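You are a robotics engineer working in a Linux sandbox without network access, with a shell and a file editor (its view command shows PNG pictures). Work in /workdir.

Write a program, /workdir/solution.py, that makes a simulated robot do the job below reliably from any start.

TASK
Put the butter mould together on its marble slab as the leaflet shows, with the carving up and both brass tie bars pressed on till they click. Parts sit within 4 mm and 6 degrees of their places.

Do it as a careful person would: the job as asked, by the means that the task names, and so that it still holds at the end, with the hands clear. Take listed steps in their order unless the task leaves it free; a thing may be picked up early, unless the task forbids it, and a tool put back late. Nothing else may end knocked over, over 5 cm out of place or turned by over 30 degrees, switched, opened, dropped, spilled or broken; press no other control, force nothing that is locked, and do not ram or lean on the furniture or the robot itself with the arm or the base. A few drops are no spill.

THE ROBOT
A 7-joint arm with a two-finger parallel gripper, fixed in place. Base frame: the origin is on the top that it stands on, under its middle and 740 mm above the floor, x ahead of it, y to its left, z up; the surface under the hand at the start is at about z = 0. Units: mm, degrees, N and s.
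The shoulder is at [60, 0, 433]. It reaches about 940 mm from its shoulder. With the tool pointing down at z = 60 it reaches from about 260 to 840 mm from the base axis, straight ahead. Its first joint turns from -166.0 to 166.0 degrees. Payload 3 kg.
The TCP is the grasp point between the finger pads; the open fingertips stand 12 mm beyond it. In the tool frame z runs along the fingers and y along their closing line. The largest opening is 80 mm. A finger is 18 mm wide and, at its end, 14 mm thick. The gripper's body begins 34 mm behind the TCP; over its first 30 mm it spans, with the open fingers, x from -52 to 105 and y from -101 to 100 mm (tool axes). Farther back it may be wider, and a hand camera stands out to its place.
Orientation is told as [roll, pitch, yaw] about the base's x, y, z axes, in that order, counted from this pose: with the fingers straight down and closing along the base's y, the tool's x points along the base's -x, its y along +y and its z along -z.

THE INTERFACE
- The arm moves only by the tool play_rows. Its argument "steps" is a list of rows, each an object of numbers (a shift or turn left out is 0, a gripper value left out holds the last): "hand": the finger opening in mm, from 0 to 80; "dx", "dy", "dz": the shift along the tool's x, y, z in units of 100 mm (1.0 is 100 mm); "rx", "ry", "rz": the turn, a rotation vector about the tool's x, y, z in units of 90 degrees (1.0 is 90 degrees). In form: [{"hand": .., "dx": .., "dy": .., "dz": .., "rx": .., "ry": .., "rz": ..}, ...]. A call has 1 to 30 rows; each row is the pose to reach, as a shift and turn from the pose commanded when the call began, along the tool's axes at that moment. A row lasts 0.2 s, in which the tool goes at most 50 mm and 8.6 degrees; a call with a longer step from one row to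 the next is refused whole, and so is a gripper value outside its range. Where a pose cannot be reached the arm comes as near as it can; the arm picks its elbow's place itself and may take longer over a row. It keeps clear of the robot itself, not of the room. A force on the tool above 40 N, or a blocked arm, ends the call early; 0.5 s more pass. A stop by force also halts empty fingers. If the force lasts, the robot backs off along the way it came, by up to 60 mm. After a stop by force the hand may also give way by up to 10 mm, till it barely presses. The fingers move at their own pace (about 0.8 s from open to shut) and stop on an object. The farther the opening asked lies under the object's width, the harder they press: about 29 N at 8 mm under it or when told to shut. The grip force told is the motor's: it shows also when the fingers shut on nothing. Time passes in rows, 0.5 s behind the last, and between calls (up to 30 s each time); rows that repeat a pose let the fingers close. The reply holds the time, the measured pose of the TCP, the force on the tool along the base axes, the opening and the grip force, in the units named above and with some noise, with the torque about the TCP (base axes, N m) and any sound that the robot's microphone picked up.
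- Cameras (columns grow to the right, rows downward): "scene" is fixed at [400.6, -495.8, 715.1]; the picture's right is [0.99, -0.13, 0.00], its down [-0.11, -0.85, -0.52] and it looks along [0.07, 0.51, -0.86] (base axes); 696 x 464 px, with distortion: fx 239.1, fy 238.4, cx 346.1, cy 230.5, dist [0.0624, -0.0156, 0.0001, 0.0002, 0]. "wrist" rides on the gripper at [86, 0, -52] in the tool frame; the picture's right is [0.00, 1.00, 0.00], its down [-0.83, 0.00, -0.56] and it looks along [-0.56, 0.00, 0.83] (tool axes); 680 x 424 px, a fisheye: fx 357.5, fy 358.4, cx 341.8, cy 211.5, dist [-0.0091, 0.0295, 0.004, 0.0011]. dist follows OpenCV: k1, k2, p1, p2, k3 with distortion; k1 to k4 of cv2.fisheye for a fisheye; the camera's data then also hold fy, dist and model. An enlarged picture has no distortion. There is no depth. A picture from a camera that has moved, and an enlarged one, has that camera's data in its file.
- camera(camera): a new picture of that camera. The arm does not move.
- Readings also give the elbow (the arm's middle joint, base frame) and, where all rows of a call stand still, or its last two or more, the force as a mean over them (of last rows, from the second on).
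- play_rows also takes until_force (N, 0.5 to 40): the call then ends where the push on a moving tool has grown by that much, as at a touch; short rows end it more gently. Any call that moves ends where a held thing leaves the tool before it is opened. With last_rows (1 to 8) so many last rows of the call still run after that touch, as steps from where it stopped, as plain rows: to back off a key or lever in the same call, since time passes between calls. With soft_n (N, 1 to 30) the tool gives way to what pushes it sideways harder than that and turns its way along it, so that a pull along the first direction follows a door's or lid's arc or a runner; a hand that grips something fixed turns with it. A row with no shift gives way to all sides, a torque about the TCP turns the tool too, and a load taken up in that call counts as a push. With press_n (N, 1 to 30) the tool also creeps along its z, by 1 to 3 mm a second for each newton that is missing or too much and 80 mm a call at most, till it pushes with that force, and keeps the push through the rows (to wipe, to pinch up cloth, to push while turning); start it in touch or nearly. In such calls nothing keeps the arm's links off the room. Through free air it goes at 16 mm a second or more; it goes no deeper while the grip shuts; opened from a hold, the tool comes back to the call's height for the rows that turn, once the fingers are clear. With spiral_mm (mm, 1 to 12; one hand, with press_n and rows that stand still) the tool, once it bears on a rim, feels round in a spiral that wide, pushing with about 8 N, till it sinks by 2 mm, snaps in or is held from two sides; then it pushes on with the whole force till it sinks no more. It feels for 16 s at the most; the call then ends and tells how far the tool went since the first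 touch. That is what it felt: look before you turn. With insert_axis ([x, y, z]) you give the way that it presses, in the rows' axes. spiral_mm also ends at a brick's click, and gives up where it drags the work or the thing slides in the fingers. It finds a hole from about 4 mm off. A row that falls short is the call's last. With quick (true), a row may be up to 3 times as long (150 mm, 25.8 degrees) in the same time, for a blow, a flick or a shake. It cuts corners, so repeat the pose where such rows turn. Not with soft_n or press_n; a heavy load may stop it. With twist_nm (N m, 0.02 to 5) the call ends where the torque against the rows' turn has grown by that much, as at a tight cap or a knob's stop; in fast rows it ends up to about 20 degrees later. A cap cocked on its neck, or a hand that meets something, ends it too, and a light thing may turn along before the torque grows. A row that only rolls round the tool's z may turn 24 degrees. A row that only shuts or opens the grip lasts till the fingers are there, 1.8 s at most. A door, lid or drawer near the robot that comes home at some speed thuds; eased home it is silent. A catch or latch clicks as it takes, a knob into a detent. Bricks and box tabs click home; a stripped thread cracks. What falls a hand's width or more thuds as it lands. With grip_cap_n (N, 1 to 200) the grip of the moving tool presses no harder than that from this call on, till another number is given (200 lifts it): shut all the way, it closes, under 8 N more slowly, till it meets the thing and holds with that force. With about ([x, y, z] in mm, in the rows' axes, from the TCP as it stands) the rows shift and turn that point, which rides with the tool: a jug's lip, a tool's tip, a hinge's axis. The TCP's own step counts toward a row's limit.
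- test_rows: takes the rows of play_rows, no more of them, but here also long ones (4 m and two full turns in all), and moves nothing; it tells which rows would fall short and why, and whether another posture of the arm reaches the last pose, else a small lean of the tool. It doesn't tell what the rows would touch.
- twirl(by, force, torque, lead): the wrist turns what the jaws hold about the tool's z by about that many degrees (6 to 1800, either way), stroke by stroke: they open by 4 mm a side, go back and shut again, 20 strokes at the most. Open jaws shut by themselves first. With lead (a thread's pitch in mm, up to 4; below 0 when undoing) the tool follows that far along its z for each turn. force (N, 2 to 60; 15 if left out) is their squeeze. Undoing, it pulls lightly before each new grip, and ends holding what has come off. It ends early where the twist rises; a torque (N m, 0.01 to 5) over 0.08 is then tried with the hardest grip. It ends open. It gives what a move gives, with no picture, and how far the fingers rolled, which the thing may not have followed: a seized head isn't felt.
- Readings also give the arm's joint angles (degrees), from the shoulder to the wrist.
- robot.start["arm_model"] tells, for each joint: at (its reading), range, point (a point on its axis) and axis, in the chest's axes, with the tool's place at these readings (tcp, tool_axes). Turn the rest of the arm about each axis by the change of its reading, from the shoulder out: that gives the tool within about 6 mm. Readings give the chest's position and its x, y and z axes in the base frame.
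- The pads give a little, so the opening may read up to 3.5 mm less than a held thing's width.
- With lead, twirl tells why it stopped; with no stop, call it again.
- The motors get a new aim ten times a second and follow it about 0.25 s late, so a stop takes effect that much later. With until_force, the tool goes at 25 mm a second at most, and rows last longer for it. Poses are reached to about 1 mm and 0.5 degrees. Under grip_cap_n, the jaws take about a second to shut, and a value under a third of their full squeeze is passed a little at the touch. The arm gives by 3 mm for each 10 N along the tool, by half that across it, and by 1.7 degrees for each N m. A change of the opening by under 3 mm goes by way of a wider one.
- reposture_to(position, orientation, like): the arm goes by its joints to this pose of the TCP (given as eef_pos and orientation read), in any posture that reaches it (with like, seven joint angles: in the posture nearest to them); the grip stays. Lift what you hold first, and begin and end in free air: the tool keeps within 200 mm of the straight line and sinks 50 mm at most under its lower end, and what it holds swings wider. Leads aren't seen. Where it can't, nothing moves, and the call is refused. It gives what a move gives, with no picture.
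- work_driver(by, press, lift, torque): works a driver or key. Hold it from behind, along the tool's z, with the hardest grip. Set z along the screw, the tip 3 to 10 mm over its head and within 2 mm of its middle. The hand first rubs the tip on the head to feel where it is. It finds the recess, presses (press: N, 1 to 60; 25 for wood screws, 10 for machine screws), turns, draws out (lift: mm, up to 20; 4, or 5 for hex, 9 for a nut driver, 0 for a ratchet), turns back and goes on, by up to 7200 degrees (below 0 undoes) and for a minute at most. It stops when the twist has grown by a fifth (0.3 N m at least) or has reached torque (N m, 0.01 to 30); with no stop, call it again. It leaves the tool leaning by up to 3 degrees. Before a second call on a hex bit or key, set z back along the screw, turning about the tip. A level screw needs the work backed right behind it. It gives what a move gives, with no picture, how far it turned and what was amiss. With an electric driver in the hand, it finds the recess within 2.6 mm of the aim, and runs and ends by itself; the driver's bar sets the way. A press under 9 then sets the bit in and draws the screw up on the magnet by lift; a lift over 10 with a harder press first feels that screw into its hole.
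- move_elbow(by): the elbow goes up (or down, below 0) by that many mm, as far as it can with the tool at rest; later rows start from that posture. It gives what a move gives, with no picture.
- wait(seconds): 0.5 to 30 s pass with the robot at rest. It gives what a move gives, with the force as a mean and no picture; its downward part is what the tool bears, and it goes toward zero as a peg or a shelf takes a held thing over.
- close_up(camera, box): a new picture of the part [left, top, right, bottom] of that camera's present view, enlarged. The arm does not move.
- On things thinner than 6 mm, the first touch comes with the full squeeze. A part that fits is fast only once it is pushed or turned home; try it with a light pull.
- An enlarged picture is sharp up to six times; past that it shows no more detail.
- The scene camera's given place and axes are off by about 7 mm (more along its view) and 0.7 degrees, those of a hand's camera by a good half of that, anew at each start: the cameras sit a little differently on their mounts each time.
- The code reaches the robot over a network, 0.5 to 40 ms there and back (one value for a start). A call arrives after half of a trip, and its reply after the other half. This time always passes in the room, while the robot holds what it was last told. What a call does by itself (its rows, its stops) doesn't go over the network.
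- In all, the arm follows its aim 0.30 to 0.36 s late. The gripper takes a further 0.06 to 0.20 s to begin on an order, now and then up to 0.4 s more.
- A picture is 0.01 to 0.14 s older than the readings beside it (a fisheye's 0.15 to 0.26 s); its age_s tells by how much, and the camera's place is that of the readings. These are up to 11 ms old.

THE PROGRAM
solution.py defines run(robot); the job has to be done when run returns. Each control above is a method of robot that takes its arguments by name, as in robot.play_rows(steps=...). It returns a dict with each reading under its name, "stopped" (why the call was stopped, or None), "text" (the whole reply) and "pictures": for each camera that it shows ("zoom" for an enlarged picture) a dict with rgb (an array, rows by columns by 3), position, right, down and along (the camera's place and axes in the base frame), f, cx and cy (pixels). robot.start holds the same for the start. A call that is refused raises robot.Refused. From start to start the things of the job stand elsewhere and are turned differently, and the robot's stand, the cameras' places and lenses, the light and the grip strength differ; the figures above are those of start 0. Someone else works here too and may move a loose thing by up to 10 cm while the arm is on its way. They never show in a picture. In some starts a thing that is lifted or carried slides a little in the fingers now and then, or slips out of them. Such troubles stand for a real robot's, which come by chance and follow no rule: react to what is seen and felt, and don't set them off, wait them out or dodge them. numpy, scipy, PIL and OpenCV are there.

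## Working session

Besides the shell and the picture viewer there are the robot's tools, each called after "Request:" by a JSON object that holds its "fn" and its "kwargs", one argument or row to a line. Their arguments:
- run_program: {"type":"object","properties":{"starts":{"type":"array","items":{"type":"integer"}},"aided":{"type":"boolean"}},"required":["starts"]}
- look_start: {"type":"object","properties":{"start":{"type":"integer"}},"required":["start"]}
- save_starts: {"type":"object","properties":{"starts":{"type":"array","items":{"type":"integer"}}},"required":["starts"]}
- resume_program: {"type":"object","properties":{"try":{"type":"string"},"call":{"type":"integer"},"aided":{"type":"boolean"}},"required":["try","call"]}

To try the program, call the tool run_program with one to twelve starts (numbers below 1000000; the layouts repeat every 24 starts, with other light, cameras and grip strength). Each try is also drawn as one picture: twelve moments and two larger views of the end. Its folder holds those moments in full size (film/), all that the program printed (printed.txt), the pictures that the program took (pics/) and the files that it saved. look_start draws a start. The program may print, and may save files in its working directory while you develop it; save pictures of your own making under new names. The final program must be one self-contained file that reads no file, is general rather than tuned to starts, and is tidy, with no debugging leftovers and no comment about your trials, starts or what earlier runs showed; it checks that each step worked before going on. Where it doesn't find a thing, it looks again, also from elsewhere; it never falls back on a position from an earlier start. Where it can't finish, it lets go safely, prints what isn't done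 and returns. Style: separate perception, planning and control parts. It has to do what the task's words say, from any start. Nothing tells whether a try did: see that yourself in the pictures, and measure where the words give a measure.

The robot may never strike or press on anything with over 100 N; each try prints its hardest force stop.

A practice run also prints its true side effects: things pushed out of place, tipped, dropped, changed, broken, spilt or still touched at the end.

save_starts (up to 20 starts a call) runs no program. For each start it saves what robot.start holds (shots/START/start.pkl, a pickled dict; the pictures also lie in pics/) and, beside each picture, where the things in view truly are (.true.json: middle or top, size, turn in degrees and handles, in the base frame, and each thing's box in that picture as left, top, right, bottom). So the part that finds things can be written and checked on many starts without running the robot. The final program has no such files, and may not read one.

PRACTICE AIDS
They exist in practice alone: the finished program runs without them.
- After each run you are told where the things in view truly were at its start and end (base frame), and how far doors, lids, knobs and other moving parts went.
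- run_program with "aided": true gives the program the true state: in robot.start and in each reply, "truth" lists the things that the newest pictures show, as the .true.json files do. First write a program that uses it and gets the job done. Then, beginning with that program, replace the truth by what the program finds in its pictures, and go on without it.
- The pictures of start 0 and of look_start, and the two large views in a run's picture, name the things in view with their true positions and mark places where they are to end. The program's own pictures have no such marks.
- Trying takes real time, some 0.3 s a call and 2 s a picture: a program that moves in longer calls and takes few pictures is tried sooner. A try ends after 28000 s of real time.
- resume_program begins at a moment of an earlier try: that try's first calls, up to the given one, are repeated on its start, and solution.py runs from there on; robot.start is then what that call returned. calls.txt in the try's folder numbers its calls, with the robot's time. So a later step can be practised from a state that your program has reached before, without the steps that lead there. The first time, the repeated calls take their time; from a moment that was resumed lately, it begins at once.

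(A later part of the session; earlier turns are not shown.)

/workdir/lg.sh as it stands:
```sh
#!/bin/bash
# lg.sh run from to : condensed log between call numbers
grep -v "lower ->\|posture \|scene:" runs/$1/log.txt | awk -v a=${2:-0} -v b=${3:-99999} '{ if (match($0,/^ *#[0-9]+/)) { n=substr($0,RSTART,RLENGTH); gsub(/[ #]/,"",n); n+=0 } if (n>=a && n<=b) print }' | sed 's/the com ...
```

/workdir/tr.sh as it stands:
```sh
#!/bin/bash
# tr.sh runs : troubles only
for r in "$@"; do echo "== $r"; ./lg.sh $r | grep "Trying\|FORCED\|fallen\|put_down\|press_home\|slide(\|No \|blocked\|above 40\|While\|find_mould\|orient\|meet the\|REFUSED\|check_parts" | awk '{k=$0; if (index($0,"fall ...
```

```bash
cd /workdir && cat src/g_job.py
```

```text
# ======================================================================================
# The job
# ======================================================================================


class Job:
    PATIENCE = 30       # moves that may be made without getting a further part in

    def __init__(self, robot):
        self.scene = Scene()
        self.planner = Planner(Kinematics(robot.start), self.scene)
        self.hand = Hand(robot, self.scene, self.planner)
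        self.arm = self.hand.arm
        self.surveys = self.searches = 0
        self.keep_clear = None      # the place of a part whose neighbour is being put aside
        self.stuck = False          # whether a part in the mould has withstood pressing

    @contextmanager
    def heading_for(self, pose):
        """If the steps toward a pose of the tool fail, another way will be planned the next time."""
        try:
            yield
        except Trouble as trouble:
            if not isinstance(trouble, Slip):
                self.planner.shunned.append(pose)
            raise

    # ---- finding things

    def survey(self):
        """Views of the whole table, from other places each time."""
        poses = list(self.planner.survey_poses((0, 9, -9, 18, -18)[self.surveys % 5]))
        self.surveys += 1
        if gap(self.arm.pose, poses[0])[0] > gap(self.arm.pose, poses[3])[0]:
            poses = poses[3::-1] + poses[:3:-1]
        return [self.hand.look_from(pose) for pose in poses if self.hand.clearance().way_out(pose)]

    def views_round(self, target, distance, swerves, pitches=(10,)):
        views = [self.hand.look_at(target, distance, swerve, pitch)
                 for swerve, pitch in zip(swerves, itertools.cycle(pitches))]
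        return [view for view in views if view is not None]

    def explore(self):
        """Finds the things, and learns the camera's errors on the slab."""
        if self.arm.pose[2, 3] < 380:
            self.hand.move(shift(z=400 - self.arm.pose[2, 3]) @ self.arm.pose, 40)
        views = self.survey()
        self.hand.lens.learn_table(views)
        self.scene.find_room(views)
        if not self.scene.find_slab(views):
            raise Trouble("the slab was not found")
        self.calibrate()
        self.scene.find_stand(views)
        if self.scene.stand:
            views += self.views_round(self.scene.stand.middle() + 20 * UP, 300, (-60, 60))
            self.scene.find_stand(views)
        self.scene.find_parts(views)
        self.scene.leads = [(shape, None) for shape in Scene.KIT for _ in range(self.scene.missing(shape))]
        self.scene.explored = True

    def calibrate(self):
        slab, views = self.scene.slab, []
        for distance, swerve, pitch in ((330, -90, 15), (400, 0, 30), (230, 0, 10), (330, 90, 15)):
            view = self.hand.look_at(slab.middle(), distance, swerve, pitch)
            if view is not None:
                views.append(self.hand.look_closely(view, corners_of(slab.blocks())))
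        fit = calibrate_mount(slab.pose, views) if views else Fit(slab.pose)
        if fit.support < Scene.SUPPORT:
            self.hand.lens.mount, self.scene.slab = np.zeros(6), None
            raise Trouble("the slab was not where it seemed to be")
        self.scene.set_slab(fit.pose)

    def search(self, shape, place):
        """Looks for a missing part: first round the place where it was last known, then all over the table."""
        if self.scene.missing(shape) and (place is None or not self.search_near(shape, place)):
            places = self.scene.strays(shape, self.survey())
            places += [thing.middle() for thing in (self.scene.stand, self.scene.slab) if thing is not None]
            if not any(self.search_near(shape, place) for place in places):
                print(f"No {shape.name} was found so far.")

    def search_near(self, shape, place):
        """Looks round a place, from other sides each time; tells whether the part was found."""
        swerves = np.array([-100, 0, 100]) + (0, 25, -25)[self.searches % 3]
        self.searches += 1
        views = self.views_round(place, 320, swerves, (0, -15, 0))
        if views and self.scene.stand:
            self.scene.follow_stand(views)
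        seats = self.planner.free_seats(shape) if shape is self.scene.next_shape() and not self.stuck else []
        part = self.scene.find_fallen(shape, place, views, seats) if views else None
        if part is None:
            return False
        if np.linalg.norm((part.middle() - place)[:2]) > 70 or part.attitude() != UPRIGHT or shape in MARKS:
            heading = yaw_of(part.pose) - self.planner.kinematics.bearing(part.middle())
            closer = self.views_round(part.middle(), 220, sorted(wrap(heading + np.array([-90, 90]))), (-10,))
            self.scene.remove(part)
            part = self.scene.find_fallen(shape, part.middle(), views + closer, seats)
            if part is None:
                return False
            if shape in MARKS:
                self.scene.orient(part, views + closer)
        seat = self.planner.seat_under(part) if seats else None
        self.scene.review(part, views)
        if seat is not None:
            self.scene.build_in(part, seat)
            self.press_home(part)
        return True

    def find_mould(self):
        """Looks for the slab when it is not where it was."""
        views = self.views_round(self.scene.slab.middle(), 380, (-70, 0, 70))
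        if not (self.scene.locate_mould(views) or self.scene.find_slab(views) or self.scene.find_slab(self.survey())):
            raise Trouble("the slab was not found again")

    def sight(self, part, pose):
        """Goes to a pose near a part and looks; tells whether it and its neighbours were about as expected."""
        before, views = part.pose, [self.hand.look_from(pose)]
        if not self.scene.locate(part, views, 8):
            self.scene.forget(part)
            raise Trouble(f"the {part.shape.name} is no longer at its place")
        if part.shape is PLATE and part.attitude() == UPRIGHT:
            self.scene.orient(part, views)
        return is_near(before, part.pose, 15, 12) and not self.scene.leads

    # ---- taking a part

    def fetch(self, shape):
        """Makes one move toward holding a part of this shape; what has fallen is seen to first."""
        parts = self.scene.loose(shape)
        parts = (list(filter(self.scene.on_slab, self.scene.loose()))
                 or [part for part in parts if part.attitude() != UPRIGHT] or parts)
        plan = self.planner.next_move(parts)
        if plan is None:
            self.planner.shunned.clear()
            self.scene.forget(parts[0])
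            raise Trouble(f"the {parts[0].shape.name} cannot be reached")
        move, part = plan
        self.keep_clear = None if move.part is part else part.middle()
        (self.take if isinstance(move, Grasp) else self.slide)(move)

    def take(self, grasp):
        self.hand.set_opening(grasp.opening())
        with self.heading_for(grasp.pick()):
            if self.sight(grasp.part, grasp.hover()) and self.planner.can_pick(grasp, margin=0.5):
                self.hand.take(grasp)
                self.stuck = False

    def slide(self, slide):
        self.hand.set_opening(0)
        with self.heading_for(slide.part.pose @ slide.touch):
            if self.sight(slide.part, slide.hover()):
                self.hand.slide(slide)

    def put_aside(self):
        """Sets the held part on the table, as upright as its grip allows."""
        hand, part = self.hand, self.hand.held
        place = self.planner.parking(part, hand.grip, self.keep_clear)
        if place is None:
            self.planner.shunned.clear()
            raise Trouble(f"there is no room to put the {part.shape.name} down")
        with self.heading_for(place @ hand.grip):
            grip = hand.grip
            hand.travel(shift(z=HOVER) @ place @ grip)
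            hand.look_at_held()
            if is_near(grip, hand.grip, 12, 8) and self.planner.can_put_down(part, hand.grip, place):
                hand.put_down(place)

    # ---- building a part in

    def line_up(self, seat):
        """Brings the held part just over the entry of its seat; tells whether its grip still allows that."""
        hand, part = self.hand, self.hand.held
        entry = HANDLING[part.shape].entry

        def gate():
            return shift(z=entry + GATE) @ self.scene.slab.pose @ seat

        for height in (30, 0, 0, 0):
            target = shift(z=height) @ gate() @ hand.grip
            if height and not hand.clearance().way_out(target):
                target = hand.clearance().way_out(gate() @ hand.grip)[-1]
            hand.travel(target)
            if not height:
                hand.settle(target, 0.5)
            if not self.scene.locate_mould([hand.look_at_held()]):
                self.find_mould()
                return False
            if not self.planner.can_set(part, hand.grip, self.scene.slab.pose @ seat, entry):
                return False
            if is_near(part.pose, gate(), 1.5, 1.0):
                break
        hand.settle(gate() @ hand.grip, 0.4)
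        return True

    def insert(self, seat):
        """Lowers the held part from the gate into its seat, and lets go of it."""
        hand, part = self.hand, self.hand.held
        entry, target = HANDLING[part.shape].entry, self.scene.slab.pose @ seat @ hand.grip
        clicks = self.arm.clicks
        seated = hand.enter(target, entry)
        if part.shape is BAR:
            for force in (14, 21, 28):
                if seated and self.arm.clicks == clicks:
                    hand.lower(target, 12, 1.0, force)
            seated = self.arm.clicks > clicks
        height = (self.arm.pose - target)[2, 3]
        if not seated:
            part.misses += 1
            hand.rise(entry + GATE - height)
            raise Trouble(f"the {part.shape.name} did not go in")
        hand.let_go()
        self.scene.build_in(part, seat)
        hand.rise(max(entry + GATE, 30))
        if abs(height) > 2 or not self.scene.is_home(part, [hand.look()]):
            self.press_home(part)

    def press_home(self, part):
        """Presses on a part in the mould, and feels whether it then stands at its proper height."""
        for x in HANDLING[part.shape].pressing:
            touch = first(self.planner.touches(part, [(x, 0)]))
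            if touch is not None and not -5 < self.hand.press_on(touch, 22) + self.scene.slab.pose[2, 3] < 3:
                self.stuck = True
                self.scene.forget(part)
                raise Trouble(f"the {part.shape.name} does not sit in its place")

    def bars_fast(self):
        return self.arm.clicks >= len(self.scene.built(BAR))

    def install(self, shape):
        """Makes one move toward having a further part of this shape in the mould."""
        part = self.hand.held
        if part is None:
            return self.fetch(shape) if self.scene.loose(shape) else self.search(shape, None)
        wanted = part.shape is shape and part.misses < 2 and self.keep_clear is None
        seat = self.planner.seat_for(part, self.hand.grip) if wanted else None
        if seat is None:
            return self.put_aside()
        with self.heading_for(self.scene.slab.pose @ seat @ self.hand.grip):
            lined_up = self.line_up(seat)
        if lined_up:
            self.insert(seat)

    def inspect(self):
        """Looks the finished mould over from two sides, and presses on what seems to stand proud."""
        views = self.views_round(self.scene.slab.middle() + 50 * UP, 240, (-50, 50), (0,))
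        for part in self.scene.built():
            if not self.scene.is_home(part, views) or (part.shape is BAR and not self.bars_fast()):
                self.press_home(part)

    # ---- the whole

    def assemble(self):
        """Tells whether the mould is finished."""
        moves = most = 0
        while moves < self.PATIENCE:
            moves += 1
            if len(self.scene.built()) > most:
                moves, most = 0, len(self.scene.built())
                self.planner.shunned.clear()
            try:
                if not self.scene.explored:
                    self.explore()
                elif self.scene.leads and self.hand.held is None:
                    self.search(*self.scene.leads[0])
                    del self.scene.leads[0]
                elif self.scene.next_shape() is not None:
                    self.install(self.scene.next_shape())
                else:
                    self.inspect()
                    return True
            except Trouble as trouble:
                print(f"Trying again: {trouble}")
        return False

    def withdraw(self):
        """Puts down what is still in the hand, and moves the hand clear of the things."""
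        for _ in range(4):
            try:
                if self.hand.held is not None:
                    self.put_aside()
                if self.hand.held is None:
                    return self.scene.slab and self.hand.look_at(self.scene.slab.middle(), 330)
            except Trouble as trouble:
                print(f"While withdrawing: {trouble}")

    def report(self, inspected):
        undone = [f"{count - len(self.scene.built(shape))} {shape.name} not in place"
                  for shape, count in Scene.KIT.items() if len(self.scene.built(shape)) < count]
        undone += [] if self.bars_fast() else ["a tie bar has not clicked"]
        undone += [] if inspected else ["the last check"]
        print("Not done: " + "; ".join(undone) if undone else "The butter mould is put together.")


def run(robot):
    job = Job(robot)
    inspected = job.assemble()
    job.withdraw()
    job.report(inspected)
```

```bash
cd /workdir && cat src/d_scene.py
```

```text
# ======================================================================================
# Perception: finding things and keeping track of them
# ======================================================================================


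class Chart:
    """Several pictures merged into level maps of the table, one for each material and height."""

    CELL = 3.0
    COARSE = 4

    def __init__(self, views, centre=(370, 0), reach=(630, 950)):
        self.views = views
        self.corner = np.array(centre[:2], float) - reach
        self.cells = [self.COARSE * int(2 * r / self.CELL / self.COARSE) for r in reach]
        lines = [low + self.CELL * (np.arange(0, n, self.COARSE) + (self.COARSE - 1) / 2)
                 for low, n in zip(self.corner, self.cells)]
        self.coarse = np.stack(np.meshgrid(*lines, [0.0]), axis=-1)[:, :, 0]
        self.lookups, self.spaces = {}, {}

    def samples(self, material, height):
        """For each view, the likeness of each cell, and whether the cell is in sight."""
        if height not in self.lookups:
            points = self.coarse + height * UP
            self.lookups[height] = [(view.project(points).astype(np.float32), np.float32(view.sees(points, margin=3)))
                                    for view in self.views]
        found = [cv2.remap(likeness(material, view.rgb, view.lens), cv2.resize(pixels, self.cells), None, cv2.INTER_LINEAR)
                 for view, (pixels, _) in zip(self.views, self.lookups[height])]
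        return np.array(found), np.array([cv2.resize(seen, self.cells) > 0.99 for _, seen in self.lookups[height]])

    def open_space(self, height):
        """Where some view sees through to the table."""
        if height not in self.spaces:
            found, seen = self.samples("table", height)
            self.spaces[height] = (found * seen).max(axis=0)
        return self.spaces[height]

    def layer(self, material, height):
        found, seen = self.samples(material, height)
        return (found * seen).sum(axis=0) / np.maximum(seen.sum(axis=0), 1) * (1 - self.open_space(height))

    def patch(self, yaw, radius, xs, ys):
        """A soft mask of a rectangle that is turned by `yaw`."""
        line = np.arange(-radius, radius + 1) * self.CELL
        x, y = np.meshgrid(line, line)
        cos, sin = np.cos(np.radians(yaw)), np.sin(np.radians(yaw))
        mask = 1.0
        for value, (low, high) in ((cos * x + sin * y, xs), (cos * y - sin * x, ys)):
            mask = mask * ramp(np.minimum(value - low, high - value), -self.CELL / 2, self.CELL / 2)
        return mask.astype(np.float32)

    def peaks(self, layer, regions, yaws, allowed=1.0):
        """The poses, best first, at which the weighted means of a layer over some rectangles add up highest."""
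        radius = int(max(np.hypot(np.abs(xs).max(), np.abs(ys).max()) for _, xs, ys in regions) / self.CELL) + 1
        best, best_yaw = np.full(layer.shape, -1.0, np.float32), np.zeros(layer.shape)
        size = [fft.next_fast_len(n + 2 * radius, real=True) for n in layer.shape]
        spectrum = fft.rfft2(layer.astype(np.float32), size)
        for yaw in yaws:
            patches = [(weight, self.patch(yaw, radius, xs, ys)) for weight, xs, ys in regions]
            kernel = sum(weight * patch / patch.sum() for weight, patch in patches)
            score = fft.irfft2(spectrum * fft.rfft2(kernel[::-1, ::-1], size), size)
            score = score[radius:radius + layer.shape[0], radius:radius + layer.shape[1]]
            best_yaw[score > best] = yaw
            best = np.maximum(best, score)
        best = best * allowed
        rows, columns = np.nonzero((best == ndimage.maximum_filter(best, 9)) & (best > 0.15))
        order = np.argsort(-best[rows, columns])[:12]
        return [(float(best[row, column]),
                 flat_pose(*(self.corner + self.CELL * np.array([column, row])), 0, best_yaw[row, column]))
                for row, column in zip(rows[order], columns[order])]

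    def footprints(self, layer, length, width):
        """Where a layer shows a free-standing rectangle of this size on the table."""
        x, y = length / 2, width / 2
        regions = [(1.0, (-x, x), (-y, y))]
        regions += [(-0.3, (-x, x), ys) for ys in ((y + 3, y + 12), (-y - 12, -y - 3))]
        regions += [(-0.2, xs, (-y, y)) for xs in ((x + 3, x + 12), (-x - 12, -x - 3))]
        table_near = ndimage.uniform_filter(self.open_space(0), int((length + 120) / self.CELL))
        return self.peaks(layer, regions, np.arange(0, 180, min(6.0, 600 / length)), ramp(table_near, 0.1, 0.25))

    def candidates(self, shape):
        """Likely poses of a thing that stands on the table or in the board stand, best first."""
        length, width, height = shape.size
        if shape is SIDE:
            layer = self.layer("light wood", height + 2) * (1 - self.open_space(20))
        elif shape is END:
            layer = np.minimum(self.layer("dark wood", height + 2), self.layer("dark wood", 28))
        else:
            material = "light wood" if shape.material == "wood" else shape.material
            layer = self.layer(material, min(height, 14) if shape is not SLAB else 20) * (1 - self.open_space(4))
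        return self.footprints(layer, length, width)

    def table(self):
        """A map of how far inside the table's edges each cell lies."""
        gaps = ndimage.distance_transform_edt(self.open_space(0) < 0.5) * self.CELL
        return ndimage.distance_transform_edt(ndimage.binary_fill_holes(gaps < 30)) * self.CELL - 30

    def blobs(self, material):
        """Places where something of this material lies on the table, the plainest first."""
        layer = self.layer(material, 10) * (1 - self.open_space(4))
        table_near = ramp(ndimage.uniform_filter(self.open_space(0), 60), 0.3, 0.5)
        return [pose[:3, 3] for _, pose in self.peaks(layer, [(1.0, (-20, 20), (-20, 20))], [0], table_near)]

    def cells_at(self, points):
        """The rows and the columns of some points."""
        places = np.clip(np.rint((points[:, :2] - self.corner) / self.CELL), 0, np.array(self.cells) - 1).astype(int)
        return places[:, 1], places[:, 0]

    def leaflet(self):
        """The leaflet's pose, from its foot line."""
        layer = (1 - self.open_space(0)) * ramp(ndimage.maximum_filter(self.layer("paper", 0), 5), 0.1, 0.5)
        regions = [(1.0, (-205, 205), (2, 45)), (-0.6, (-205, 205), (-25, -2)),
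                   (-0.2, (215, 250), (2, 30)), (-0.2, (-250, -215), (2, 30))]
        table_near = ramp(ndimage.uniform_filter(self.open_space(0), 60), 0.05, 0.15)
        for score, pose in self.peaks(layer, regions, np.arange(0, 360, 3.0), table_near):
            if score > 0.5 and inverse(pose)[1, 3] < 0:
                return pose
        return None


@dataclass(eq=False)
class Thing:
    shape: Shape
    pose: np.ndarray
    seat: np.ndarray = None     # its pose in the slab's frame, once it is built in
    misses: int = 0             # how often it did not go into its seat

    def blocks(self):
        return moved(self.shape.blocks, self.pose)

    def middle(self):
        return (self.pose @ self.shape.middle())[:3, 3]

    def attitude(self):
        return attitude(self.shape, self.pose)


def nearest_views(views, point, count):
    seeing = [view for view in views if view.sees(point[None], margin=10)[0]]
    return sorted(seeing, key=lambda view: np.linalg.norm(view.eye() - point))[:count]


def mean_colours(view, pose, spots, spread):
    """The mean colour round each of some spots on a level face, and whether all of them are in sight."""
    around = np.array([(x, y, 0) for x in (-spread, 0, spread) for y in (-spread, 0, spread)])
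    points = transform(pose, np.array(spots, float)[:, None] + around)
    return view.colours(view.project(points)).mean(axis=1), view.sees(points).all()


def groove_evidence(pose, views):
    """Above zero if a side board's grooves are in the +y face of this pose, below zero if in the other."""
    evidence = 0.0
    for view, end in itertools.product(views, (-1, 1)):
        spots = [(end * x, side * 6.5, BOARD_HEIGHT) for side in (1, -1) for x in (GROOVE_X, GROOVE_X - 11)]
        colours, seen = mean_colours(view, pose, spots, 1.0)
        if seen:
            logs = np.log(colours + 4)
            closeness = 200 / np.linalg.norm(view.eye() - transform(pose, spots[0]))
            evidence += closeness ** 2 * (np.linalg.norm(logs[0] - logs[1]) - np.linalg.norm(logs[2] - logs[3]))
    return evidence


def knob_evidence(pose, views):
    """Near 1 if something wooden stands where the press has its knob, near 0 if some view sees past it."""
    spots = [(x, y, KNOB_HEIGHT + 6) for x, y in rectangle(8, 8)]
    samples = [mean_colours(view, pose, spots, 2.0) + (view.lens,) for view in views]
    return min((likeness("wood", colours, lens).mean() for colours, seen, lens in samples if seen), default=0.5)


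def facing(views, pose, normal):
    """The views that look at a face of a part from its front."""
    return [view for view in views if unit(transform(inverse(pose), view.eye())) @ normal > 0.3]


def carving_evidence(pose, views):
    """Above zero if the top of a plate at this pose shows the dark flower and ears of corn, below zero if not."""
    spots = [(x, y, PLATE_HEIGHT) for x, y in [(-33, 0), (0, 0), (33, 0)] + rectangle(66, 28)]
    samples = [mean_colours(view, pose, spots, 2.5) for view in facing(views, pose, UP)]
    shades = [np.log(colours.mean(axis=1) + 4) for colours, seen in samples if seen]
    return np.median([shade[3:].min() - shade[:3].max() for shade in shades]) - 0.06 if shades else 0.0


def hole_evidence(pose, views):
    """Above zero if the underside of a bar at this pose shows its two holes, dark or glinting; below zero if not."""
    strips = [[(middle + x, y, 0) for x in range(-6, 7)] for middle in (-POST_Y, POST_Y, -24, 24) for y in (-2, 0, 2)]
    points, contrasts = transform(pose, strips), []
    for view in facing(views, pose, -UP):
        if view.sees(points).all():
            shades = np.log(view.colours(view.project(points)).mean(axis=2) + 15)
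            unevenness = shades.std(axis=1).reshape(2, -1).mean(axis=1)
            contrasts.append(unevenness[0] - unevenness[1])
    return np.mean(contrasts) - 0.055 if contrasts else 0.0


MARKS = {PLATE: carving_evidence, BAR: hole_evidence}


def squared(shape, pose):
    """The pose after the least turn about a part's middle that makes one of its faces level, and that turn's angle."""
    middle = pose @ shape.middle()
    up = middle[:3, np.abs(middle[2, :3]).argmax()]
    lean = unit(np.cross(up * np.sign(up[2]), UP)) * np.degrees(np.arccos(min(abs(up[2]), 1)))
    return shift(*middle[:3, 3]) @ turn(*lean) @ shift(*-middle[:3, 3]) @ pose, np.linalg.norm(lean)


def levelled(shape, pose):
    """A pose that is all but level, made quite level, and set on the surface that it all but touches."""
    level, lean = squared(shape, pose)
    drop = min(np.array([0, STAND_FLOOR, STAND.size[2], SLAB_TOP]) - lowest(moved(shape.blocks, level)), key=abs)
    return pose if lean > 4 else shift(z=drop * (abs(drop) < 3)) @ level


class Scene:
    """What is known of the things on the table."""

    KIT = {PLATE: 1, SIDE: 2, END: 2, BAR: 2, PRESS: 1}     # in the order of the leaflet
    SUPPORT = 0.45

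    def __init__(self):
        self.slab = self.leaflet = self.stand = self.chart = self.table = None
        self.explored = False
        self.parts = []
        self.leads = []         # the shapes of parts to look for, each with the place where it was last known

    def things(self):
        return [thing for thing in [self.slab, self.leaflet, self.stand] + self.parts if thing is not None]

    def obstacles(self, *without):
        return [block for thing in self.things() if thing not in without for block in thing.blocks()]

    def loose(self, shape=None):
        return [part for part in self.parts if part.seat is None and shape in (None, part.shape)]

    def missing(self, shape):
        return self.KIT[shape] - sum(part.shape is shape for part in self.parts)

    def next_shape(self):
        """What the leaflet asks for next; None when all is built in."""
        return next((shape for shape, count in self.KIT.items() if len(self.built(shape)) < count), None)

    def on_slab(self, part):
        return separation(part.blocks(), [OVER_SLAB.moved(self.slab.pose)]) < 0

    def remove(self, part):
        self.parts = [other for other in self.parts if other is not part]

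    def forget(self, part):
        """Drops what is known of a part, and notes where to look for it."""
        if part in self.parts:
            self.remove(part)
            self.leads.append((part.shape, part.middle() * (1, 1, 0) + 20 * UP))

    def built(self, shape=None):
        return [part for part in self.parts if part.seat is not None and shape in (None, part.shape)]

    def is_free(self, seat, shape):
        return not any(np.allclose(part.seat[:3, 3], seat[:3, 3]) for part in self.built(shape))

    def table_margin(self, points):
        """How far inside the table's edges the outermost of the points lies."""
        return self.table[self.chart.cells_at(points)].min()

    def set_slab(self, pose):
        self.slab = self.slab or Thing(SLAB, pose)
        self.slab.pose = pose
        for part in self.built():
            part.pose = pose @ part.seat

    def build_in(self, part, seat):
        part.seat, part.pose = seat, self.slab.pose @ seat

    def find_room(self, views):
        """Finds the table's top and the leaflet in views of the whole table."""
        self.chart = Chart(views)
        self.table = self.chart.table()
        pose = self.chart.leaflet()
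        if pose is not None:
            self.leaflet = Thing(LEAFLET, pose)

    def find_slab(self, views):
        """Tells whether the slab was found."""
        for _, pose in Chart(self.screened(views)).candidates(SLAB)[:3]:
            fit = fit_lying(SLAB, pose, nearest_views(views, pose[:3, 3] + SLAB_TOP * UP, 1), 15)
            if fit.support > 0.35:
                if self.slab and np.dot(fit.pose[:3, 0], self.slab.pose[:3, 0]) < 0:
                    fit.pose = fit.pose @ turn(z=180)
                self.set_slab(fit.pose)
                return True
        return False

    def screened(self, views):
        """The views with the leaflet, whose drawings look like parts, blanked out."""
        return [view.behind(self.leaflet.blocks()) for view in views] if self.leaflet else views

    def in_stand(self, pose):
        return self.stand is not None and self.stand.blocks()[0].distance(pose[:3, 3] * (1, 1, 0) + UP) < 0

    def find_parts(self, views, *area):
        """Adds the missing parts that the views show."""
        views = self.screened(views)
        chart = Chart(views, *area)
        for shape in (SIDE, END, BAR):
            if self.missing(shape):
                self.parts += self.confirm(shape, chart.candidates(shape), views, self.missing(shape))
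        lacking = [shape for shape in (PLATE, PRESS) if self.missing(shape)]
        if lacking:
            found = self.confirm(PLATE, chart.candidates(PLATE), views, len(lacking))
            found.sort(key=lambda thing: self.press_evidence(thing.pose, views))
            if len(found) < len(lacking):
                lacking = [PRESS if self.press_evidence(thing.pose, views) > 0.85 else PLATE for thing in found]
            for shape, thing in zip(lacking, found):
                thing.shape = shape
                self.locate(thing, nearest_views(views, thing.middle(), 3), 5)
                self.parts.append(thing)

    @staticmethod
    def press_evidence(pose, views):
        return knob_evidence(pose, views) - 3 * carving_evidence(pose, nearest_views(views, pose[:3, 3], 3))

    def find_stand(self, views, *area):
        views = self.screened(views)
        chart, blocks, best = Chart(views, *area), self.obstacles(self.stand), 0.6
        for score, pose in chart.footprints(chart.layer("any wood", 14), *STAND.size[:2])[:2]:
            near = nearest_views(views, pose[:3, 3] + 20 * UP, 2)
            for fit in (fit_lying(STAND, pose @ turn(z=flip), near, 15, blocks) for flip in (0, 180)):
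                if score + fit.support > best:
                    best, self.stand = score + fit.support, Thing(STAND, fit.pose)

    def follow_stand(self, views):
        """Updates the stand's pose if the views show it."""
        fit = self.fit(self.stand, views, 12)
        if fit.support > self.SUPPORT and fit.doubt < 1:
            self.stand.pose = fit.pose
        elif fit.support < 0.7 * self.SUPPORT and fit.count > 200:
            self.find_stand(views, self.stand.middle(), (300, 300))

    def confirm(self, shape, candidates, views, count):
        """The best candidates whose edges show in the pictures and that keep clear of known things."""
        ranked = []
        for score, pose in candidates[:count + 3]:
            thing = Thing(shape, pose @ shift(z=STAND_FLOOR * self.in_stand(pose)))
            if score > 0.4 * candidates[0][0] and separation(thing.blocks(), self.obstacles(self.stand)) > -6:
                fit = self.fit(thing, nearest_views(views, thing.middle(), 3), 8)
                if fit.support > 0.8 * self.SUPPORT:
                    ranked.append((score + fit.support, Thing(shape, fit.pose)))
        chosen = []
        for _, thing in sorted(ranked, key=lambda entry: -entry[0]):
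            if all(separation(thing.blocks(), other.blocks()) > 2 for other in chosen):
                chosen.append(thing)
        return chosen[:count]

    def fit(self, thing, views, reach):
        """Matches a thing, near where it is thought to be, against the views."""
        blocks = self.obstacles(thing)
        fit = fit_lying(thing.shape, thing.pose, views, reach, blocks)
        if thing.shape is SIDE and thing.attitude() == UPRIGHT and groove_evidence(fit.pose, views) < 0:
            fit = fit_lying(SIDE, fit.pose @ turn(z=180), views, 3, blocks)
        return fit

    def find_fallen(self, shape, place, views, seats):
        """Adds a missing part that lies in whatever way near a place, or in a seat; tells which, or None."""
        blocks, views = self.obstacles(), self.screened(views)
        hunt, best, part = Hunt(shape, place, views, self.things()), 0.7, None
        for pose, heading in itertools.product(hunt.best(4), LOOKALIKES[shape][:2]):
            fit = refine_pose(shape, shape.turned(pose, heading), views, (3, 3, 3, 5, 5, 5), blocks, shape.middle())
            merit = fit.support + hunt.scores((fit.pose @ shape.middle())[None])[0]
            if merit > best and fit.support > 0.8 * self.SUPPORT and fit.doubt < 4:
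                best, part = merit, Thing(shape, shape.righted(levelled(shape, fit.pose)))
        if part is None:
            fits = [self.seating(Thing(shape, self.slab.pose @ seat, seat), views) for seat in seats]
            fit = max((fit for fit in fits if fit.count > 100), key=lambda fit: fit.support, default=None)
            if fit is None or fit.support < self.SUPPORT:
                return None
            part = Thing(shape, fit.pose)
        self.parts.append(part)
        return part

    def orient(self, part, views):
        """Settles which face of a bar has the holes, or of the plate the carving."""
        views = [view.behind(self.obstacles(part)) for view in views]
        poses = [part.shape.turned(part.pose, heading) for heading in LOOKALIKES[part.shape]]
        part.pose = max(poses, key=lambda pose: MARKS[part.shape](pose, views) + 0.005 * pose[2, 2])

    def review(self, fallen, views):
        """Follows the things that a fallen part may have knocked, and forgets the parts that are gone."""
        if separation(fallen.blocks(), self.slab.blocks()) < 40:
            self.locate_mould(views)
        for part in self.loose():
            if part is not fallen and separation(fallen.blocks(), part.blocks()) < 70:
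                fit = self.fit(part, views, 12)
                if fit.support > 0.8 * self.SUPPORT:
                    part.pose = fit.pose
                elif fit.count > 40:
                    self.forget(part)

    def check_parts(self, view, *without):
        """Forgets the loose parts in whose places a view shows the bare table."""
        for part in self.loose():
            core = part.shape.middle() @ np.diag(np.r_[np.maximum(np.array(part.shape.size) / 2 - 8, 0), 1])
            points = transform(part.pose @ core, list(itertools.product((-1, -0.5, 0, 0.5, 1), repeat=3)))
            seen = view.sees(points, margin=5) & (np.linalg.norm(points - view.eye(), axis=1) < 330)
            bare = likeness("table", view.colours(view.project(points[None])), view.lens)[0]
            if part not in without and (bare * seen).mean() > 0.25:
                self.forget(part)

    def strays(self, shape, views):
        """Places where views of the whole table show a part's material, but nothing is known."""
        places = []
        for place in Chart(self.screened(views)).blobs(shape.material):
            known = min(block.distance(place + 5 * UP) for block in self.obstacles() + ROBOT_FOOT)
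            if known > 15 and all(np.linalg.norm(place - other) > 120 for other in places):
                places.append(place + 20 * UP)
        return places[:2]

    def locate(self, thing, views, reach):
        """Updates a thing's pose; tells whether it was there."""
        fit = self.fit(thing, views, reach)
        there = fit.support > (self.SUPPORT if fit.doubt < 2.5 else 0.7)
        if there:
            thing.pose = fit.pose
        return there

    def mould(self, *without):
        """The slab and the parts that are built in, as one shape."""
        return replace(SLAB, members=[(part.shape, part.seat) for part in self.built() if part not in without])

    def locate_mould(self, views, *without):
        """Updates the slab's pose, as these views see it; tells whether it was there."""
        mould, pose = self.mould(*without), self.slab.pose
        blocks = [block for part in self.loose() + list(without) for block in part.blocks()]
        pose = shift(z=-pose[2, 3]) @ pose
        fits = [refine_pose(mould, search_pose(mould, pose, views, ranges, blocks), views, (5, 5, 1.5, 0, 0, 2), blocks)
                for ranges in ((3, 3, 2, 0, 0, 1), (10, 10, 0, 0, 0, 4))]
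        fit = max(fits, key=lambda fit: fit.support)
        there = fit.support > self.SUPPORT and fit.doubt < 1.5
        if there:
            self.set_slab(fit.pose)
        return there

    def locate_held(self, part, tool, views):
        """Updates the pose of a part that is between the fingers; tells whether it was seen there."""
        shape, held, knob = part.shape, inverse(tool) @ part.pose, part.shape is PRESS
        pivot = shape.middle() @ turn(*-rotation_vector(held))
        freedom = (2, 2, 2, 3, 3, 4) if knob else (2, 0.3, 1.5, 0.5, 1.5, 1.5)
        best = refine_pose(shape, part.pose, views, freedom, (), pivot)
        bar = max(best.merit + 0.06, self.SUPPORT)
        slips = [(0, 0, swing) for swing in range(-90, 91, 10)]
        slips += [(x, z, 0) for x in (0, 21, -21) for z in (0, 14, 27) if x or z]
        for x, z, swing in sorted(slips, key=np.linalg.norm):
            start, size = tool @ shift(x, 0, z) @ turn(y=swing) @ held, np.linalg.norm((x, z, swing))
            sinks = (start @ shape.middle())[2, 3] < part.middle()[2] + 1
            if best.merit < 0.85 if size <= 20 else sinks and best.support < 0.55:
                start = search_pose(shape, start, views, (11, 6 * knob, 8, 0, 6, 6 * knob), (), pivot)
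                fit = refine_pose(shape, start, views, freedom, (), pivot)
                if fit.merit > bar + size / 300 and fit.support > 0.5 and fit.count > 30:
                    best, bar = fit, fit.merit
        if best.support > self.SUPPORT:
            part.pose = best.pose
        return best.support > self.SUPPORT

    def seating(self, part, views):
        """How a part that was let go at its seat lies: the fit of its pose."""
        blocks, home = self.obstacles(part), self.slab.pose @ part.seat
        freedom = (1.5, 1.5, 3, 1, 3, 1.5)
        near = refine_pose(part.shape, home, views, freedom, blocks)
        raised = search_pose(part.shape, shift(z=6) @ home, views, (2, 2, 7, 0, 5, 0), blocks)
        raised = refine_pose(part.shape, raised, views, freedom, blocks)
        return raised if raised.support > near.support + 0.08 else near

    def is_home(self, part, views):
        """Whether a part that was built in looks as it should."""
        self.locate_mould(views, part)
        fit = self.seating(part, views)
        offset = inverse(part.pose) @ fit.pose
        placed = fit.support > 0.8 * self.SUPPORT and offset[2, 3] < 2.2 and is_near(np.eye(4), offset, 4, 2.5)
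        return placed or fit.count < 25
```

```bash
cd /workdir && for s in 58 62 50 70; do N=22 ./tr.sh 028_start$s; done
```

```text
== 028_start58
 FORCED DROP tie bar at [361.5 18.8 116.1] room 86 tilt [ 9.5 -11.5 -0. ]
Trying again: the tie bar slipped out of the fingers
 fallen tie bar -> [338.4 16.5 8. ] att 0 up [ 0. -0. 100.] true ([340.0, 16.0, 8.0], 0, [0.0, 16.0])
 #104 REFUSED reposture_to it found no way there; nothing moved
 orient ['-0.053', '-0.041', '0.000', '-0.051'] up [ 0. 0. 100.]
#135 t282 put_down(P([ 370.1 -113. 1.4] 90))
#140 t294 slide(Slide(carved plate at [194.2 88.1] by [106.7 -54.9]))
 orient ['0.199', '0.000'] up [ -0. 0. 100.]
 fallen carved plate -> [300.7 33. 8. ] att 0 up [ 0. 0. 100.] true ([302.0, 33.0, 8.0], 0, [0.0, 16.0])
 FORCED DROP side board at [244.1 414.4 150.8] room 49 tilt [4.1 3.7 0. ]
Trying again: the side board slipped out of the fingers
 fallen side board -> [249.7 422. 72.1] att 0 up [26. 19. 95.] true ([251.0, 422.0, 73.0], 19, [24.0, 121.0])
 fallen end board -> None true ([266.0, 461.0, 32.0], 10, [6.0, 59.0])
 fallen end board -> None true ([263.0, 502.0, 32.0], 0, [6.0, 58.0])
No end board was found so far.
 FORCED DROP end board at [214.9 411. 144.9] room 29 tilt [-0. -0. 0.]
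Trying again: the end board slipped out of the fingers
 fallen end board -> [181.8 430.2 34. ] att 1 up [-100. 0. 0.] true ([183.0, 430.0, 34.0], 90, [0.0, 68.0])
 fallen end board -> None true ([282.0, 332.0, 50.0], 0, [24.0, 76.0])
== 028_start62
 orient ['0.335', '0.000'] up [ -0. 0. 100.]
#83 t142 put_down(P([377.4 91. 0. ] 30))
 FORCED DROP side board at [ 494.8 -156.3 151.8] room 28 tilt [-0. 0. -0.]
Trying again: the side board slipped out of the fingers
 fallen side board -> [ 516.4 -105.7 24.3] att 2 up [ 14. -97. 18.] true ([517.0, -106.0, 25.0], 101, [0.0, 51.0])
#180 t333 put_down(P([578.2 -48.4 85. ] 60))
 FORCED DROP side board at [ 506.9 -114.7 156.2] room 40 tilt [-11. 1.2 0. ]
Trying again: the side board slipped out of the fingers
 fallen side board -> [ 541. -115.2 9. ] att 2 up [ 0. 100. 0.] true ([541.0, -116.0, 9.0], 90, [0.0, 18.0])
#272 t524 put_down(P([473.8 47. 85. ] -90))
#302 t580 put_down(P([473.8 73. 0. ] 0))
 FORCED DROP end board at [ 654.1 -195.9 97. ] room 35 tilt [-6.9 -4.4 0. ]
Trying again: the end board slipped out of the fingers
 fallen end board -> [ 666.5 -177.9 23. ] att 2 up [ 0. 100. 0.] true ([667.0, -179.0, 23.0], 90, [18.0, 28.0])
#397 t792 put_down(P([654.4 -57.5 5. ] 180))
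Trying again: the hand was held up on its way
#610 t1492 put_down(P([654.4 -57.5 5.1] 180))
== 028_start50
 orient ['0.224', '0.000'] up [ 0. 0. 100.]
 FORCED DROP side board at [219. 647.3 148.9] room 53 tilt [5.1 6.5 0. ]
Trying again: the side board slipped out of the fingers
 fallen side board -> [245.4 660.3 24. ] att 2 up [-16. -98. 8.] true ([245.0, 660.0, 25.0], 85, [0.0, 49.0])
#152 t271 put_down(P([229.6 394.7 85. ] 180))
Trying again: the side board is no longer at its place
 fallen side board -> [206.3 423.5 29. ] att 2 up [-25. 97. 0.] true ([205.0, 423.0, 30.0], 90, [0.0, 60.0])
 check_parts forgot side board [206.2 423.5 29.2] true [[175.0, 815.0, 32.0], [259.0, 342.0, 9.0]]
Trying again: the side board is no longer at its place
 fallen side board -> [259.7 342.3 9. ] att 2 up [ 0. 100. 0.] true ([259.0, 342.0, 9.0], 90, [0.0, 18.0])
Trying again: the side board slipped out of the fingers
 fallen side board -> [264.7 342.2 9. ] att 2 up [ 0. 100. 0.] true ([264.0, 342.0, 9.0], 90, [0.0, 18.0])
#274 t554 put_down(P([201.9 350.1 85. ] -30))
#297 t599 put_down(P([204.7 296.7 0. ] -90))
 FORCED DROP end board at [171.2 695.5 142.8] room 44 tilt [ 3.5 -1.9 -0. ]
Trying again: the end board slipped out of the fingers
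 fallen end board -> [261.2 695.6 7. ] att 2 up [ 4. -100. 7.] true ([260.0, 696.0, 8.0], 94, [0.0, 16.0])
#434 t908 put_down(P([ 24.9 710.9 5. ] 150))
Trying again: the end board slipped out of the fingers
 fallen end board -> [ 11.6 688.9 5. ] att 2 up [ -0. 100. 0.] true ([11.0, 689.0, 5.0], 90, [0.0, 10.0])
Trying again: the end board slipped out of the fingers
 fallen end board -> [ 13.7 687.6 5. ] att 2 up [ 0. 100. 0.] true ([13.0, 687.0, 5.0], 90, [0.0, 10.0])
== 028_start70
 orient ['0.325', '0.000'] up [ -0. -0. 100.]
Trying again: the hand was held up on its way
#93 t154 put_down(P([347.4 240.9 0. ] 60))
 fallen carved plate -> [345.2 242.4 8. ] att 2 up [ 0. -0. -100.] true ([346.0, 241.0, 8.0], 0, [0.0, 16.0])
Trying again: the hand was held up on its way
 orient ['0.330', '0.000'] up [ 0. 0. 100.]
Trying again: the hand was held up on its way
 orient ['0.206', '0.000'] up [ 0. 0. 100.]
 orient ['0.303', '0.000'] up [ 0. 0. 100.]
 orient ['0.347', '0.000'] up [ 0. 0. 100.]
 orient ['0.330', '0.000'] up [ 0. 0. 100.]
Trying again: the carved plate cannot be reached
 orient ['0.334', '0.000'] up [ -0. -0. 100.]
```

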